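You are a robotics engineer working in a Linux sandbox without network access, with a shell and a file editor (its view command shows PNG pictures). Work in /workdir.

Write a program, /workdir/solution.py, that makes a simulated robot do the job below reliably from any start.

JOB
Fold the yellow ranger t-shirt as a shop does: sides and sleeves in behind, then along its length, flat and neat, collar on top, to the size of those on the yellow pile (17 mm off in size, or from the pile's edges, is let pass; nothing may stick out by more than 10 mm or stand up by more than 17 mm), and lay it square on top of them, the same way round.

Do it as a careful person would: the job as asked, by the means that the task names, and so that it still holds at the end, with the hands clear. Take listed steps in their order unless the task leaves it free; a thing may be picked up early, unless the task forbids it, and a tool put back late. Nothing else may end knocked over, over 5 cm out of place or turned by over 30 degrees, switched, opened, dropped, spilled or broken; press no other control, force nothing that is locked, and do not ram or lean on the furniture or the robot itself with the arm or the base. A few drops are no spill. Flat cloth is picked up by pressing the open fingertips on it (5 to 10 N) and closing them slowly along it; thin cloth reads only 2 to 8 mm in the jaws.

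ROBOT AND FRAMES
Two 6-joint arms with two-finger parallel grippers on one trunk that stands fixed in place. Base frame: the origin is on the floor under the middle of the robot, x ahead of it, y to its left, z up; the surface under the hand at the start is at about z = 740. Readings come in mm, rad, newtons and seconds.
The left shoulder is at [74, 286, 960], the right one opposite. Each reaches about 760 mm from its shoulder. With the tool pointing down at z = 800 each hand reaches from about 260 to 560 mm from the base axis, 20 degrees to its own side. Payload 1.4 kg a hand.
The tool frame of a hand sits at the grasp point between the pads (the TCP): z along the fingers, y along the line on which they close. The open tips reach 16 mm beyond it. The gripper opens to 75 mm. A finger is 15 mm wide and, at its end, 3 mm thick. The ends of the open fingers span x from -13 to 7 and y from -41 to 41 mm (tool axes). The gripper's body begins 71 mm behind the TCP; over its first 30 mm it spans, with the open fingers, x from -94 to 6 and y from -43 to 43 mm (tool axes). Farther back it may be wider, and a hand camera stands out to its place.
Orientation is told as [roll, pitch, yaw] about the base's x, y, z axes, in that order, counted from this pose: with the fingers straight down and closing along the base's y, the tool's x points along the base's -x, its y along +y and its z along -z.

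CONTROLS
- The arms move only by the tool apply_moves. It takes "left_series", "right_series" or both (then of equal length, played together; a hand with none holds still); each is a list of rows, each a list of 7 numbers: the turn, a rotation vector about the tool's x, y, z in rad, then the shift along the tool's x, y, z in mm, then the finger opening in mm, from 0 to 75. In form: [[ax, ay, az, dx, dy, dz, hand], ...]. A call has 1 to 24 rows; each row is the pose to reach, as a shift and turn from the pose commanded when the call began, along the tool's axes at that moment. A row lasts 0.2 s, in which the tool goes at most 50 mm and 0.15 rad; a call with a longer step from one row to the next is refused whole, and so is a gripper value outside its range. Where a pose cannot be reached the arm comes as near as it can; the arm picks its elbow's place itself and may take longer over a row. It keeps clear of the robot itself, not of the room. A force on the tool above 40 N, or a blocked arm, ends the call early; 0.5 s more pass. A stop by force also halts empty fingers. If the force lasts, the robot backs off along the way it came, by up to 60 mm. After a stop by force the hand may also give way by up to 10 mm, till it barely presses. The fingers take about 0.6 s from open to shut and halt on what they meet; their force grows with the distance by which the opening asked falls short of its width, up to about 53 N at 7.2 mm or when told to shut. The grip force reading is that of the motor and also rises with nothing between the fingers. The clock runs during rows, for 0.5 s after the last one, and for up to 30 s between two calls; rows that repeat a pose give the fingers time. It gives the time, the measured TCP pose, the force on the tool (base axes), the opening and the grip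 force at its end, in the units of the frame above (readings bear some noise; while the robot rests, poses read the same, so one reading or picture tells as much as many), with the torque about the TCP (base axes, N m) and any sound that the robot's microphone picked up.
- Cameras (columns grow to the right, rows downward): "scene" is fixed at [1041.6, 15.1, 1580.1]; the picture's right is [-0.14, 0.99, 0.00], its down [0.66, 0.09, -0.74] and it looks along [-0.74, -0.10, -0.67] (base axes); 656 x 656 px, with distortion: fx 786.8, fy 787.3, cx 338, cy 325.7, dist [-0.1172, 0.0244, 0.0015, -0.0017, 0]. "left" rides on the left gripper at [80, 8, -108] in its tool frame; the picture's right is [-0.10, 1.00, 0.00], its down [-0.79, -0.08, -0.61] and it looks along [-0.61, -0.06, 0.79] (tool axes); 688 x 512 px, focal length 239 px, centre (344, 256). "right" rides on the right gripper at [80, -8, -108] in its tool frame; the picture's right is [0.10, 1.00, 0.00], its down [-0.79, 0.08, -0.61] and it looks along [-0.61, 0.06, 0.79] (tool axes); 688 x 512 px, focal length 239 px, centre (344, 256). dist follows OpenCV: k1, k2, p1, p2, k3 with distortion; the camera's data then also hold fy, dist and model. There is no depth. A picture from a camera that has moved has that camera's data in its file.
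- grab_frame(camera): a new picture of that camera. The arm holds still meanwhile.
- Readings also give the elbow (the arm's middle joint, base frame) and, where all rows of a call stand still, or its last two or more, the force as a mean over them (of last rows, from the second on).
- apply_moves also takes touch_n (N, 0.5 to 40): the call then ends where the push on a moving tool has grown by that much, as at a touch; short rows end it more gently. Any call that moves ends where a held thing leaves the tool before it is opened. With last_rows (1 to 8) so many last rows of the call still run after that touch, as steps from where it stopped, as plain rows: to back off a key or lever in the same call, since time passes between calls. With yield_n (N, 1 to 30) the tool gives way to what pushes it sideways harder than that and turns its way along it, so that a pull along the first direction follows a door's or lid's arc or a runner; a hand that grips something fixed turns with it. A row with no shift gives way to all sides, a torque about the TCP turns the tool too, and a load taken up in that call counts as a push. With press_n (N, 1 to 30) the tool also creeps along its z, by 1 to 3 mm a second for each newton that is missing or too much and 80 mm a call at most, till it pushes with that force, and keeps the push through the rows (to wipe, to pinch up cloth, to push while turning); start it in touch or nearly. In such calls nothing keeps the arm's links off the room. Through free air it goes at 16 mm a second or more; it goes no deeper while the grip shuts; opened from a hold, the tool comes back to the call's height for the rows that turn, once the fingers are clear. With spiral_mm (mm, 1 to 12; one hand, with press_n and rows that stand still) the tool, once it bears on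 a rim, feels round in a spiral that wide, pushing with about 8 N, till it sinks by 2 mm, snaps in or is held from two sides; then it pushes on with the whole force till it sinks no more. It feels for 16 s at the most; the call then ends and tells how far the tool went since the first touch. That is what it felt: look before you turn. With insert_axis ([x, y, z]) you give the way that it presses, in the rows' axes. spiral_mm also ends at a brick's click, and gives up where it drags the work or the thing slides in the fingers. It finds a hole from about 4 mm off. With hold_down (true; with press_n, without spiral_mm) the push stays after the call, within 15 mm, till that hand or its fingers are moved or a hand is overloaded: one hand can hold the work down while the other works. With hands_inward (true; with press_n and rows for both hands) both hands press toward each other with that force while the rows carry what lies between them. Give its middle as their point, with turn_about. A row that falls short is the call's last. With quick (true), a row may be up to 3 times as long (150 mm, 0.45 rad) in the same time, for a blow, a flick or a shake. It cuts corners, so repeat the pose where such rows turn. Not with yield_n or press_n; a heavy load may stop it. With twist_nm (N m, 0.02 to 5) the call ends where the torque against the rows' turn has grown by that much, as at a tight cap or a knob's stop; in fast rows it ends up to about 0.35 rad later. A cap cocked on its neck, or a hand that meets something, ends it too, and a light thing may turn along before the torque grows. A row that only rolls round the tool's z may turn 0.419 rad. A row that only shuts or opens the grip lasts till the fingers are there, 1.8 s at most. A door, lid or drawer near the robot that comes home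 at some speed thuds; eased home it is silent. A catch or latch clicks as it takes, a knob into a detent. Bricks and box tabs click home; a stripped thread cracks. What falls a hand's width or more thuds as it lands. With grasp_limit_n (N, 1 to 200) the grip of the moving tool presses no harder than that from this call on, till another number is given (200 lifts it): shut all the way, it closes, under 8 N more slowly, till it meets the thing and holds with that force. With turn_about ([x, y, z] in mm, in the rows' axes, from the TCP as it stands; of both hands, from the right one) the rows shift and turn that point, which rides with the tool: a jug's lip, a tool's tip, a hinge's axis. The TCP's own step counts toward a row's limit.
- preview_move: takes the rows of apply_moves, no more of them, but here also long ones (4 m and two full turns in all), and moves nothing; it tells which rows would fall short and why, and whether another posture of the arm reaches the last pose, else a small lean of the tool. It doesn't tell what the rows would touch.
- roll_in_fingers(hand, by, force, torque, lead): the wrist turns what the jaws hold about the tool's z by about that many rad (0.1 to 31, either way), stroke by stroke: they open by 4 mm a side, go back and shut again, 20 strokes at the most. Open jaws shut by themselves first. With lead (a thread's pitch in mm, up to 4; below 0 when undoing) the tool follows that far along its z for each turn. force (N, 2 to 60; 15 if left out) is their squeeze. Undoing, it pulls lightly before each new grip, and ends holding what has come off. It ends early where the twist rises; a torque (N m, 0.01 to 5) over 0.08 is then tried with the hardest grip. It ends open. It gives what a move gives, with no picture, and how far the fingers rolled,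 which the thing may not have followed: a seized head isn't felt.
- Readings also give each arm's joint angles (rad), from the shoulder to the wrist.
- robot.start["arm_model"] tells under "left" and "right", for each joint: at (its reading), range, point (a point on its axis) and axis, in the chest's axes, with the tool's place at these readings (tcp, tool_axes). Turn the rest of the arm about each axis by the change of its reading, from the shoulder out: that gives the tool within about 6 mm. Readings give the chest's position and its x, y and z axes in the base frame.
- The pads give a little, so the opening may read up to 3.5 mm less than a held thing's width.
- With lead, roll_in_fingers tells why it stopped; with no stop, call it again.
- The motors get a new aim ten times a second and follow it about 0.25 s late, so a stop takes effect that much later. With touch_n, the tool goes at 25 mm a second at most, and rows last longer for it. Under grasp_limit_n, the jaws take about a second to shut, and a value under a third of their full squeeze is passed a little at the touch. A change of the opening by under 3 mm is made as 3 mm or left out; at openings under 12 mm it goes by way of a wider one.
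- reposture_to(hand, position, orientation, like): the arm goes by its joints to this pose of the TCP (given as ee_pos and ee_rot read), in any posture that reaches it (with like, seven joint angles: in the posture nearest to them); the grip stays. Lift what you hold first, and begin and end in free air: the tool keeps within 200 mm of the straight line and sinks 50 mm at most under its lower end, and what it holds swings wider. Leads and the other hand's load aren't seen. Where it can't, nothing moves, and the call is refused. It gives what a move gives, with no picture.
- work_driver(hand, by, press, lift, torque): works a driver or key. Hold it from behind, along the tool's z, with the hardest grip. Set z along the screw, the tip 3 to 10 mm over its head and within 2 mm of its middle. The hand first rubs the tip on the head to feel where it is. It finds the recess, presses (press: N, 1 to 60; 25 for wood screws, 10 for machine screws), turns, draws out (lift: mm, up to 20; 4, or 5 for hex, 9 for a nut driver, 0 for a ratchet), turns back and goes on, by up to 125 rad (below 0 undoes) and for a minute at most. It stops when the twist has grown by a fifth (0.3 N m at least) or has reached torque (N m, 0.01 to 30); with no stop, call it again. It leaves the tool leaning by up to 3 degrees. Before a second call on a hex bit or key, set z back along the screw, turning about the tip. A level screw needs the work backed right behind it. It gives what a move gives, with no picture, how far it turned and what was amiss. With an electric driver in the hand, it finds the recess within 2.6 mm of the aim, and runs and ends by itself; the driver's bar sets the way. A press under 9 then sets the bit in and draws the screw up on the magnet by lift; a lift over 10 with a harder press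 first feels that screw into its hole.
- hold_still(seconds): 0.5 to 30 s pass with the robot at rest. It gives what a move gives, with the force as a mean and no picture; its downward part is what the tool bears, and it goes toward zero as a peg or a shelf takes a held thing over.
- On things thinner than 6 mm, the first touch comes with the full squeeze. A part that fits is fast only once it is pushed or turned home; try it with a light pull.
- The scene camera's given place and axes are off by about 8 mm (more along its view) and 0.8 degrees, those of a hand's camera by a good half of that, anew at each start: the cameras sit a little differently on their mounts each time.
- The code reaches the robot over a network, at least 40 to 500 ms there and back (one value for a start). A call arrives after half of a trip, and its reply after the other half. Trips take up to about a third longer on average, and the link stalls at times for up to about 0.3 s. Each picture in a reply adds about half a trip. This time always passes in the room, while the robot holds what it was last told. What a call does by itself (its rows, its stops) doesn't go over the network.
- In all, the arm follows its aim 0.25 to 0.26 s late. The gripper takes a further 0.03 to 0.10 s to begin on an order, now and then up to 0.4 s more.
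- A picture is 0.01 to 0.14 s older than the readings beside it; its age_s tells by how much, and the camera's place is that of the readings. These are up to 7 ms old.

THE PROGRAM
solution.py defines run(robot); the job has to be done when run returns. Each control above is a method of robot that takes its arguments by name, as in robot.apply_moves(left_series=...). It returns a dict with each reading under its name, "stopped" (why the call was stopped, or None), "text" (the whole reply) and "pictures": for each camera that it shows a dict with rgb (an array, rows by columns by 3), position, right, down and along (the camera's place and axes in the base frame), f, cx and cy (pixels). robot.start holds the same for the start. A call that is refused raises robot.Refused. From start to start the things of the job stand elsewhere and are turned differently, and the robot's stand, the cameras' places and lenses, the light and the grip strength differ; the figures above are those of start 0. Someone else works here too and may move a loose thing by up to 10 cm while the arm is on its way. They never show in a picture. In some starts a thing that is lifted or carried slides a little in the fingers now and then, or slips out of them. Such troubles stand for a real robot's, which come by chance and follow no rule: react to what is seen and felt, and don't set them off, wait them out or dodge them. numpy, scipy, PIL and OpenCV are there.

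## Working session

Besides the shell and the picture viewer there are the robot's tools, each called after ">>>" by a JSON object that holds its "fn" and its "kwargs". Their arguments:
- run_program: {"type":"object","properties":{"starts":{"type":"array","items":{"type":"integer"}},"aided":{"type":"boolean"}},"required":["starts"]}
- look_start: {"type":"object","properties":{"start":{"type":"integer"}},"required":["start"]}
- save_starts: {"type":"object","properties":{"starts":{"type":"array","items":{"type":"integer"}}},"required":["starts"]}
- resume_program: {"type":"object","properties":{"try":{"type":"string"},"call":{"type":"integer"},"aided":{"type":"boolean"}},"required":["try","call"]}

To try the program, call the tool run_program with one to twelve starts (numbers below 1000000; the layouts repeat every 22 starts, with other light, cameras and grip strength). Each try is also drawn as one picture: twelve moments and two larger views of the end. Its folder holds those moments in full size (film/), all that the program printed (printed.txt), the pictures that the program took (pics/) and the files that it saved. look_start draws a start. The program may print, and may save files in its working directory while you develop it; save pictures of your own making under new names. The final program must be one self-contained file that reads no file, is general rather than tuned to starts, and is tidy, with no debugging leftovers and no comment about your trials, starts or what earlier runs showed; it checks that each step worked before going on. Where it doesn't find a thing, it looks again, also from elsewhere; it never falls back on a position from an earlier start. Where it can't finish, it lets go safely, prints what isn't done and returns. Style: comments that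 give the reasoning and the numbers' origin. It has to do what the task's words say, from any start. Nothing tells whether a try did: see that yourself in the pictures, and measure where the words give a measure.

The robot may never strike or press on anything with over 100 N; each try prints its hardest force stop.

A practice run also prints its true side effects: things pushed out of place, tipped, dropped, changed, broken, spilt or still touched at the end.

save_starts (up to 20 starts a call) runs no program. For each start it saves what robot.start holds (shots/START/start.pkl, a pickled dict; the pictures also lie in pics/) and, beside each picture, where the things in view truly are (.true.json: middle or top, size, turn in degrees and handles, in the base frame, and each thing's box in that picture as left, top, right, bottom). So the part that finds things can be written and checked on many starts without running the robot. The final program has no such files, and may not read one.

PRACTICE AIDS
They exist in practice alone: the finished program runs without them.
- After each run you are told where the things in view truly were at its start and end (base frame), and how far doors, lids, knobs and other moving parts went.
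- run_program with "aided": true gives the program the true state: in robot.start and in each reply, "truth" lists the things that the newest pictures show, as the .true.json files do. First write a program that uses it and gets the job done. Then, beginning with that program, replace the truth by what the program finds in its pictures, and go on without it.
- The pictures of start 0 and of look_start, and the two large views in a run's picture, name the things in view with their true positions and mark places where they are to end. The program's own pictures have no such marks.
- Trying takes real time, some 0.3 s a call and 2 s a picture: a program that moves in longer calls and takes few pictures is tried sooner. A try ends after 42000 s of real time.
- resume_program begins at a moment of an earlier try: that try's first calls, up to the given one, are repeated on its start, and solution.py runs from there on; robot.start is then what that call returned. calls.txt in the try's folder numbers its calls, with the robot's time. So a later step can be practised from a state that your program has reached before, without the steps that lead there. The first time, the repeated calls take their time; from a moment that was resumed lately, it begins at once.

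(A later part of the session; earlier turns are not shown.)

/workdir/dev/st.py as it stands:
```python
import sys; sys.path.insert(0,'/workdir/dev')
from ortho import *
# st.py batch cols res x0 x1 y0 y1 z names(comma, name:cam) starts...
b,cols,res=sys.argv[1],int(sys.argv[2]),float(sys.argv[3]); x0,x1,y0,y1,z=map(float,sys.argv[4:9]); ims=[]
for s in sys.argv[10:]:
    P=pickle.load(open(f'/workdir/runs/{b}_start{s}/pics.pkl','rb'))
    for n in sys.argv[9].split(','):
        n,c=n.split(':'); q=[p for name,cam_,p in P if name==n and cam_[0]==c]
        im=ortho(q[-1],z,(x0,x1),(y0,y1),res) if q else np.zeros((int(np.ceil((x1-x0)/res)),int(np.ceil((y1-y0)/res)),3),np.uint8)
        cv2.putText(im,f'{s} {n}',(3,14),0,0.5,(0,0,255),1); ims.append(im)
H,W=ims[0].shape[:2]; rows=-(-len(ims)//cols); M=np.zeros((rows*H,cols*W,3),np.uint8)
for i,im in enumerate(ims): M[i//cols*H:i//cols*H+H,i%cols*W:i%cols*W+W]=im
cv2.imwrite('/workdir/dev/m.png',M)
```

View /workdir/start0/pics/000_scene.png

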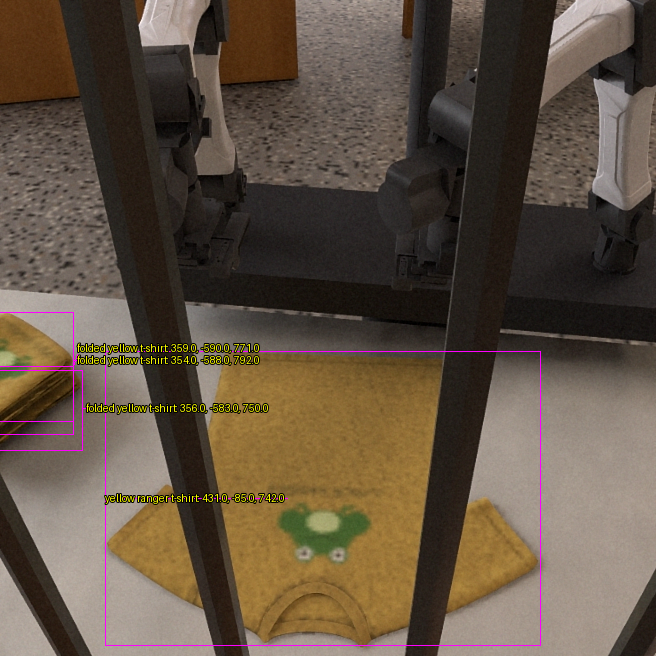

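```bash
cd /workdir; cat dev/ortho.py; python3 dev/st.py 015 4 1.5 180 760 -330 300 750 S:r,B:r,R:r,H:r 1157 1179 1201; cut -c1-200 runs/015_start1157/log.txt
```

```text
import sys; sys.path.insert(0,'/workdir/dev')
from vis import *
def ortho(p,z=742,xr=(0,1000),yr=(-900,800),res=2.0,grid=100):
    x,y=np.meshgrid(np.arange(xr[1],xr[0],-res),np.arange(yr[1],yr[0],-res),indexing='ij')
    c,R=cam(p); Q=(np.stack([x,y,np.full_like(x,z)],-1)-c)@R
    w=np.maximum(Q[...,2],1); a,b=Q[...,0]/w,Q[...,1]/w
    if p.get('dist') is not None:
        k=p['dist']; r2=np.minimum(a*a+b*b,1); s=1+k[0]*r2+k[1]*r2*r2; a,b=a*s,b*s
    im=cv2.remap(np.ascontiguousarray(p['rgb'][...,::-1]),(a*p['f']+p['cx']).astype(np.float32),(b*p['f']+p['cy']).astype(np.float32),cv2.INTER_LINEAR)
    if grid:
        for gx in range(-1000,1500,grid):
            for gy in range(-1000,1500,grid):
                u,v=int((yr[1]-gy)/res),int((xr[1]-gx)/res); cv2.drawMarker(im,(u,v),(255,0,0) if gy else (0,0,255),cv2.MARKER_CROSS,9 if gx%500==0 else 5,1)
    return im
if __name__=='__main__':
    ims=[]
    for s in (10,14,20,9,15,6,3,7):
        st=pickle.load(open(f'shots/{s}/start.pkl','rb')); row=[]
        for h in ('left','right'):
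            row.append(ortho(st['pictures'][h],res=4,xr=(-100,1100),yr=(-900,900)))
        im=np.hstack([row[0][:,:225],row[1][:,225:]]); cv2.putText(im,str(s),(5,20),0,.7,(0,0,255),2); ims.append(im)
    cv2.imwrite('dev/m.png',np.vstack([np.hstack(ims[:4]),np.hstack(ims[4:])]))
    log=pickle.load(open('runs/005_start8/log.pkl','rb'))
    a=ortho(log[-2]['pictures']['right'],800,(180,520),(-640,-300),.5); b=ortho(log[-10]['pictures']['right'],800,(180,520),(-640,-300),.5)
    cv2.imwrite('dev/m2.png',np.hstack([a,b]))
  1.3 w   1 jump | l 351,330,955 e 1,0,5 r 0,-1,0 F 1,0,1 g 74.9 0N  
  2.6 w   2 jump | r 287,69,804 e -3,-1,1 r 0,1,0 F -5,-8,0 g 74.9 0N  
  4.0 w   3 jump | l 624,135,808 e 0,1,5 r 0,0,0 F -10,4,0 g 74.9 0N  
  5.0 w   4 hover | r 289,72,761 e -1,3,8 r -1,0,0 F -1,0,2 g 46.0 0N  
  5.8 w  10 trim | r 290,70,749 e -1,3,8 r -1,0,0 F 1,1,2 g 46.0 0N  
  7.0 w  36 press | r 290,71,744 e -1,4,3 r -1,0,0 F -2,-2,4 g 46.0 0N  
 14.8 w 298 shut | r 292,75,743 e 0,8,2 r -2,-1,0 F -1,-3,10 g 4.2 19N  
 14.8 w 298 PINCH right 0 op 46 gap 4.2 18.7
 15.8 w 331 hover | l 627,135,765 e 3,0,12 r 0,-1,0 F -7,2,1 g 46.0 0N  
 16.6 w 357 trim | l 623,134,749 e 2,0,9 r 0,0,0 F 4,-2,1 g 46.0 0N  
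 17.8 w 399 press | l 626,134,748 e 5,-1,8 r 1,-1,0 F -1,1,3 g 46.0 0N  
 25.6 w 684 shut | l 636,131,746 e 14,-4,6 r 1,-3,-1 F -6,2,10 g 3.9 17N  
 25.6 w 684 PINCH left 0 op 46 gap 3.9 17.0
 26.7 w 719 unload | l 629,133,749 e 7,-2,-36 r 1,-2,0 F 10,-4,0 g 3.9 17N | r 289,67,748 e -3,0,-38 r 0,1,0 F 2,2,-3 g 3.9 18N  
 31.7 w 871 go | r 156,-109,1116 e -1,5,8 r -1,-1,1 F 1,1,2 g 3.9 17N | l 215,220,1106 e -1,-1,-2 r 0,0,1 F 2,-1,3 g 3.9 17N  
 31.7 w 875 SHOT hang own [[145,-150,1072],[159,-156,880],[241,166,784],[185,180,971]] neck [240,249,1020] top 1132.0 open 0.15 cor [[163,-157],[252,257],[234,280],[135,-149]]
 36.4 w1007 go | r 531,-181,757 e 1,-1,11 r 1,0,0 F -6,-1,0 g 3.9 17N | l 591,152,750 e 2,-3,4 r 1,0,0 F -15,2,2 g 3.9 16N  
 37.8 w1044 release | l 606,150,750 e -4,-1,-77 r 1,0,0 F 1,0,2 g 27.8 0N | r 550,-184,763 e 0,-1,-63 r 1,0,0 F -9,-2,0 g 28.1 0N  ["left hand out of reach, approached as far as the arm can: row 4 (ro
 39.5 w1068 jump | l 302,420,1001 e 2,0,1 r 0,0,0 F 5,2,3 g 27.8 0N  
 41.0 w1069 jump | r 396,23,1066 e 5,1,-4 r 0,0,0 F 7,5,6 g 28.1 0N  
 41.0 w1071 SHOT S own [[480,-211,756],[296,-177,742],[276,177,741],[450,140,746]] neck [531,214,742] top 762.0 open 0.76 cor [[548,-217],[599,199],[266,171],[296,-177]]
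 41.0 w1071 frame [ 459. -206.] 79.9 sleeve 345 248
 42.7 w1072 jump | r 309,-151,801 e -2,3,-2 r -1,0,0 F 0,1,0 g 28.1 0N  
 44.5 w1074 jump | l 295,163,807 e 3,-1,4 r 0,0,0 F -1,2,1 g 27.8 0N  
 45.5 w1075 hover | r 311,-151,758 e 0,3,5 r 0,-1,0 F -1,0,2 g 40.0 0N  
 46.3 w1081 trim | r 309,-152,747 e -1,4,4 r 0,-1,0 F 2,3,0 g 40.0 0N  
 47.5 w1103 press | r 310,-152,741 e 0,5,-2 r 0,-1,0 F -1,0,4 g 40.0 0N  
 49.3 w1156 shut | r 327,-158,740 e -3,3,-2 r 0,0,0 F -5,-1,11 g 3.1 56N  
 49.3 w1156 PINCH right 0 op 40 gap 3.1 55.5
 50.3 w1190 hover | l 295,162,758 e 3,-2,5 r 1,0,0 F -1,1,3 g 39.8 0N  
 51.1 w1212 trim | l 291,164,747 e 2,-2,4 r 0,0,0 F 1,0,2 g 39.8 0N  
 52.3 w1252 press | l 292,164,743 e 2,-2,0 r 0,0,0 F -3,0,9 g 39.8 0N  
 54.1 w1318 shut | l 302,160,743 e -7,-2,0 r -1,1,0 F -5,1,10 g 3.1 17N  
 54.1 w1318 PINCH left 0 op 40 gap 3.1 16.8
 55.5 w1367 unload | l 306,159,771 e -3,-3,-11 r -1,1,0 F 0,0,-3 g 3.1 16N | r 326,-161,763 e -4,-1,-19 r 0,1,0 F 0,2,-3 g 3.1 56N  
 58.5 w1459 go | r 401,-172,752 e -6,-1,5 r 0,1,0 F -4,-1,1 g 3.1 56N | l 530,117,757 e -3,-4,5 r 0,1,0 F -7,1,3 g 3.1 17N  
 60.3 w1520 release | l 563,112,758 e 5,-5,-74 r -1,1,0 F -2,0,1 g 28.1 0N | r 434,-181,777 e 3,-6,-50 r -1,1,0 F -2,1,-4 g 27.8 0N  ["left hand out of reach, approached as far as the arm can: row 6 (
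 62.0 w1555 jump | l 299,419,1002 e -1,-1,2 r 0,1,0 F 4,1,3 g 28.1 0N  
 63.4 w1558 jump | r 460,12,1063 e 2,-1,-7 r 1,0,0 F -4,-3,-5 g 27.8 0N  
 63.4 w1559 SHOT B own [[475,-216,757],[438,-201,753],[542,126,760],[452,129,758]] neck [519,211,742] top 769.0 open 0.49 cor [[543,-221],[589,196],[444,223],[370,-196]]
 63.4 w1559 strip [ 455. -218.] 82 [ 10.  10. 429. 435.] [ 87. -87. -74.  74.]
 64.9 w1560 jump | l 506,150,810 e -2,-3,1 r 0,0,0 F -7,3,0 g 28.1 0N  
 66.0 w1561 jump | r 462,-189,803 e 3,0,-2 r 0,0,1 F 8,2,0 g 27.8 0N  
 67.0 w1562 near | l 509,149,767 e 1,-4,8 r -1,0,0 F -2,0,2 g 13.0 0N | r 463,-189,763 e 4,0,8 r -1,-1,0 F 4,0,1 g 12.7 0N  
 68.4 w1592 feel | l 511,149,745 e 2,-4,16 r -1,0,0 F -2,0,5 g 13.0 0N | r 464,-188,742 e 4,0,17 r -1,-1,0 F -5,-1,7 g 12.7 0N  
 69.2 w1622 ease | l 510,149,745 e 2,-4,8 r -1,0,0 F -7,2,4 g 13.0 0N | r 464,-189,743 e 4,0,9 r -1,-1,0 F 1,0,4 g 12.7 0N  
 73.0 w1741 go | l 301,-24,749 e 8,40,12 r -1,-1,11 F 3,-4,1 g 13.0 0N | r 654,-32,753 e 13,-30,19 r 1,1,7 F 0,0,0 g 12.7 0N stopped in row 16 (left hand): the arm was blocked (arm near the other ['le
 74.2 w1763 go | l 298,-21,809 e -3,3,-10 r -1,0,0 F -1,1,-2 g 13.0 0N | r 651,-37,804 e -3,-4,-19 r -1,2,0 F -8,-4,-1 g 12.7 0N  
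 75.8 w1764 jump | l 305,423,999 e 5,3,-1 r -1,0,0 F 6,1,3 g 13.0 0N  
 77.0 w1765 jump | r 462,-72,1080 e 0,3,10 r 2,-2,0 F 0,0,2 g 12.7 0N  
 77.0 w1766 SHOT R own [[671,-23,758],[662,-66,752],[326,14,761],[330,-78,755]] neck [244,-14,742] top 768.0 open 0.5 cor [[661,-135],[675,39],[259,61],[236,-90]]
 77.0 w1766 strip [677. -49.] 175 [  9.   9. 425. 436.] [-87.  87. -76.  76.]
 78.7 w1768 jump | l 274,51,809 e 5,-1,5 r -1,0,0 F 1,0,3 g 13.0 0N  
 80.6 w1770 jump | r 261,-86,802 e 3,-2,-2 r 0,1,0 F 4,1,1 g 12.7 0N  
 81.6 w1777 hover | l 273,51,758 e 4,-1,4 r -1,0,0 F -1,2,3 g 55.6 0N  
 82.4 w1795 trim | l 273,50,750 e 6,-3,6 r -1,0,0 F 1,1,4 g 55.6 0N  
 83.6 w1822 press | l 276,46,749 e 10,-6,5 r -2,-1,1 F -1,3,9 g 55.4 0N  
 85.8 w1877 shut | l 299,36,750 e 5,-15,5 r -1,-3,2 F -5,2,9 g 5.2 37N  
 85.8 w1877 PINCH left 0 op 56 gap 5.2 36.8
 86.7 w1903 hover | r 262,-82,759 e 4,1,5 r 1,0,-1 F 1,-1,4 g 56.2 0N  
 87.5 w1924 trim | r 260,-82,749 e 5,2,5 r 1,-1,-1 F -1,-1,4 g 56.2 0N  
 88.7 w1958 press | r 265,-78,748 e 9,6,4 r 2,-2,-1 F -1,-2,9 g 56.2 0N  
 90.9 w2032 shut | r 291,-71,748 e 7,15,5 r 1,-4,-1 F -5,-2,9 g 4.9 35N  
 90.9 w2032 PINCH right 0 op 56 gap 4.9 34.9
 90.9 w2047 SHOT heldH own [[669,-23,757],[660,-67,754],[329,11,762],[334,-75,758]] neck [272,-18,742] top 779.0 open 0.45 cor [[660,-135],[673,40],[304,55],[266,-78]]
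 92.3 w2081 unload | l 290,49,770 e -4,-2,-14 r 1,-1,0 F 2,-2,-4 g 4.9 36N | r 279,-85,772 e -5,2,-12 r -1,-1,0 F 0,1,-4 g 4.7 35N  
 94.5 w2151 go | l 472,33,795 e -1,-3,2 r -1,0,0 F -10,2,1 g 4.9 37N | r 460,-99,794 e -1,0,1 r 1,0,0 F -8,-2,1 g 4.7 34N  
 94.5 w2163 SHOT halfH own [[664,-21,758],[655,-68,755],[465,5,749],[459,-86,760]] neck [452,-28,788] top 822.0 open 0.32 cor [[654,-137],[668,42],[420,55],[399,-106]]
 97.0 w2232 go | l 632,19,768 e -2,-4,11 r 0,0,1 F -9,3,3 g 4.9 37N | r 623,-110,764 e 0,3,7 r 0,0,0 F 5,1,1 g 4.7 34N  
 98.4 w2280 release | l 661,19,777 e -4,-3,-65 r -2,-1,1 F -6,1,2 g 32.5 0N | r 649,-113,767 e -5,3,-72 r 1,0,0 F -3,0,2 g 32.0 0N  ['left hand out of reach, approached as far as the arm can: row 4 (r
100.2 w2341 jump | l 302,419,1001 e 2,-1,1 r 1,1,1 F 6,2,3 g 32.5 0N  
101.5 w2384 jump | r 573,-78,1080 e -1,1,10 r 1,-1,1 F -4,-2,-2 g 32.0 0N  
101.5 w2385 SHOT H own [[693,-30,758],[680,-76,755],[593,-8,752],[600,-94,753]] neck [618,-43,778] top 783.0 open 0.25 cor [[677,-145],[701,35],[502,53],[481,-119]]
101.5 w2385 packet [492. -33.] -6 [ -1.   1. 197. 201.] [-87.  87. -91.  91.]
101.5 w2385 strip mode n90
103.6 w2387 jump | r 494,-32,829 e 3,1,5 r 0,0,0 F 1,2,4 g 32.0 0N  
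104.6 w2392 near | r 498,-31,804 e 7,2,30 r -5,1,1 F -6,-3,12 g 59.3 0N  
106.5 w2421 feel | r 507,-30,811 e 16,3,71 r -10,-1,0 F 0,-1,0 g 60.1 0N stopped in row 4 (right hand): the arm was blocked (hand on something  
107.5 w2437 ease | r 489,-31,800 e -1,2,-7 r 0,1,0 F 2,2,-8 g 60.1 0N  
108.9 w2473 scoop | r 541,-38,794 e -6,2,-14 r 1,1,0 F -2,0,-5 g 60.1 0N  
108.9 w2477 SHOT under own [[694,-29,758],[682,-77,755],[595,-7,752],[602,-95,754]] neck [622,-43,778] top 784.0 open 0.25 cor [[678,-145],[703,36],[512,53],[486,-117]]
110.9 w2530 shut | r 530,-32,797 e 4,5,4 r 0,2,1 F 1,1,3 g 0.0 39N  
110.9 w2530 PINCH right 0 op 60 gap 0.0
116.1 w2600 go | r 550,-423,843 e 9,0,-4 r 0,1,-1 F -9,6,0 g 0.0 39N  
116.1 w2603 SHOT over own [[694,-29,758],[682,-76,755],[593,-8,752],[603,-97,753]] neck [622,-44,778] top 783.0 open 0.26 cor [[680,-145],[702,37],[507,53],[486,-125]]
120.4 w2606 go | r 381,-384,809 e 10,0,-5 r -1,2,0 F 1,-2,0 g 0.0 39N  
120.4 w2608 SHOT down own [[694,-29,758],[682,-76,755],[593,-8,752],[603,-97,753]] neck [622,-44,778] top 783.0 open 0.26 cor [[680,-145],[702,37],[507,53],[486,-125]]
122.9 w2613 open | r 328,-386,899 e 7,-3,-15 r 0,2,0 F -1,0,-4 g 38.0 0N  
124.7 w2615 jump | r 399,-383,1061 e -1,2,1 r -1,-1,1 F -5,0,-6 g 38.0 0N  
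124.7 w2616 SHOT end own [[694,-29,758],[682,-76,755],[593,-8,752],[603,-97,753]] neck [622,-44,778] top 783.0 open 0.26 cor [[680,-145],[702,37],[507,53],[486,-125]]
126.3 w2617 jump | r 457,-186,857 e 3,-1,7 r -1,0,-1 F 4,0,1 g 38.0 0N  
126.3 w2618 SHOT end2 own [[694,-29,758],[682,-76,755],[593,-8,752],[603,-97,753]] neck [622,-44,778] top 783.0 open 0.26 cor [[680,-145],[702,37],[507,53],[486,-125]]
```

View /workdir/dev/m.png

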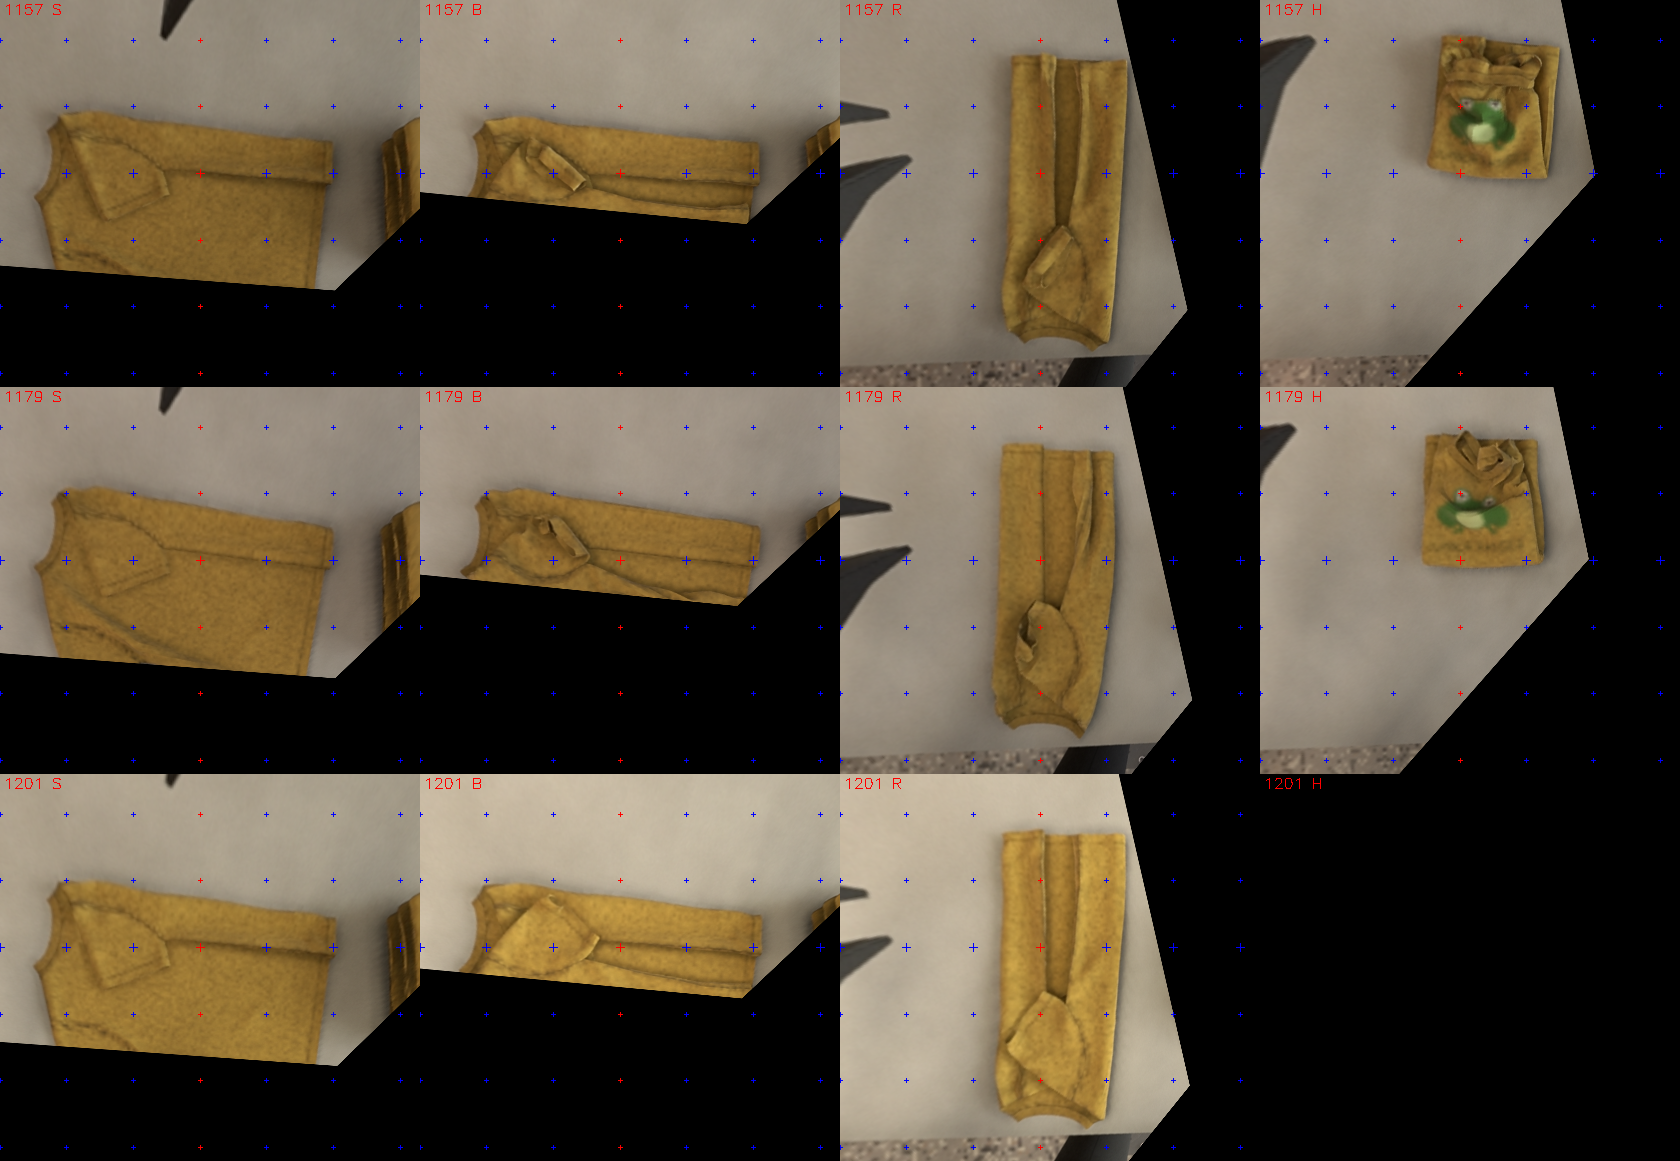

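```bash
cd /workdir; grep -H -E "strip mode|PINCH right 0 op 60" runs/015_start*/log.txt | sed 's/runs.015_start//; s/.log.txt:[ 0-9.]*w[ 0-9]*/ /' | tr '\n' ';'; python3 dev/st.py 015 8 2.2 250 760 -560 100 770 H:r,end:r 1179 1223 1245 1267 1289 1311 1333 1355 1377 1399
```

```text
1157 strip mode n90;1157 PINCH right 0 op 60 gap 0.0;1179 strip mode side;1179 PINCH right 0 op 60 gap 7.5;1223 strip mode side;1223 PINCH right 0 op 60 gap 8.7;1245 strip mode hang;1245 PINCH right 0 op 60 gap 0.0;1289 strip mode n90;1289 PINCH right 0 op 60 gap 3.9;1311 strip mode side;1311 PINCH right 0 op 60 gap 8.6;1333 strip mode n45;1333 PINCH right 0 op 60 gap 4.4;1355 strip mode side;1355 PINCH right 0 op 60 gap 8.2;1377 strip mode hang;1377 PINCH right 0 op 60 gap 0.0;1399 strip mode third;1399 PINCH right 0 op 60 gap 10.1;
```

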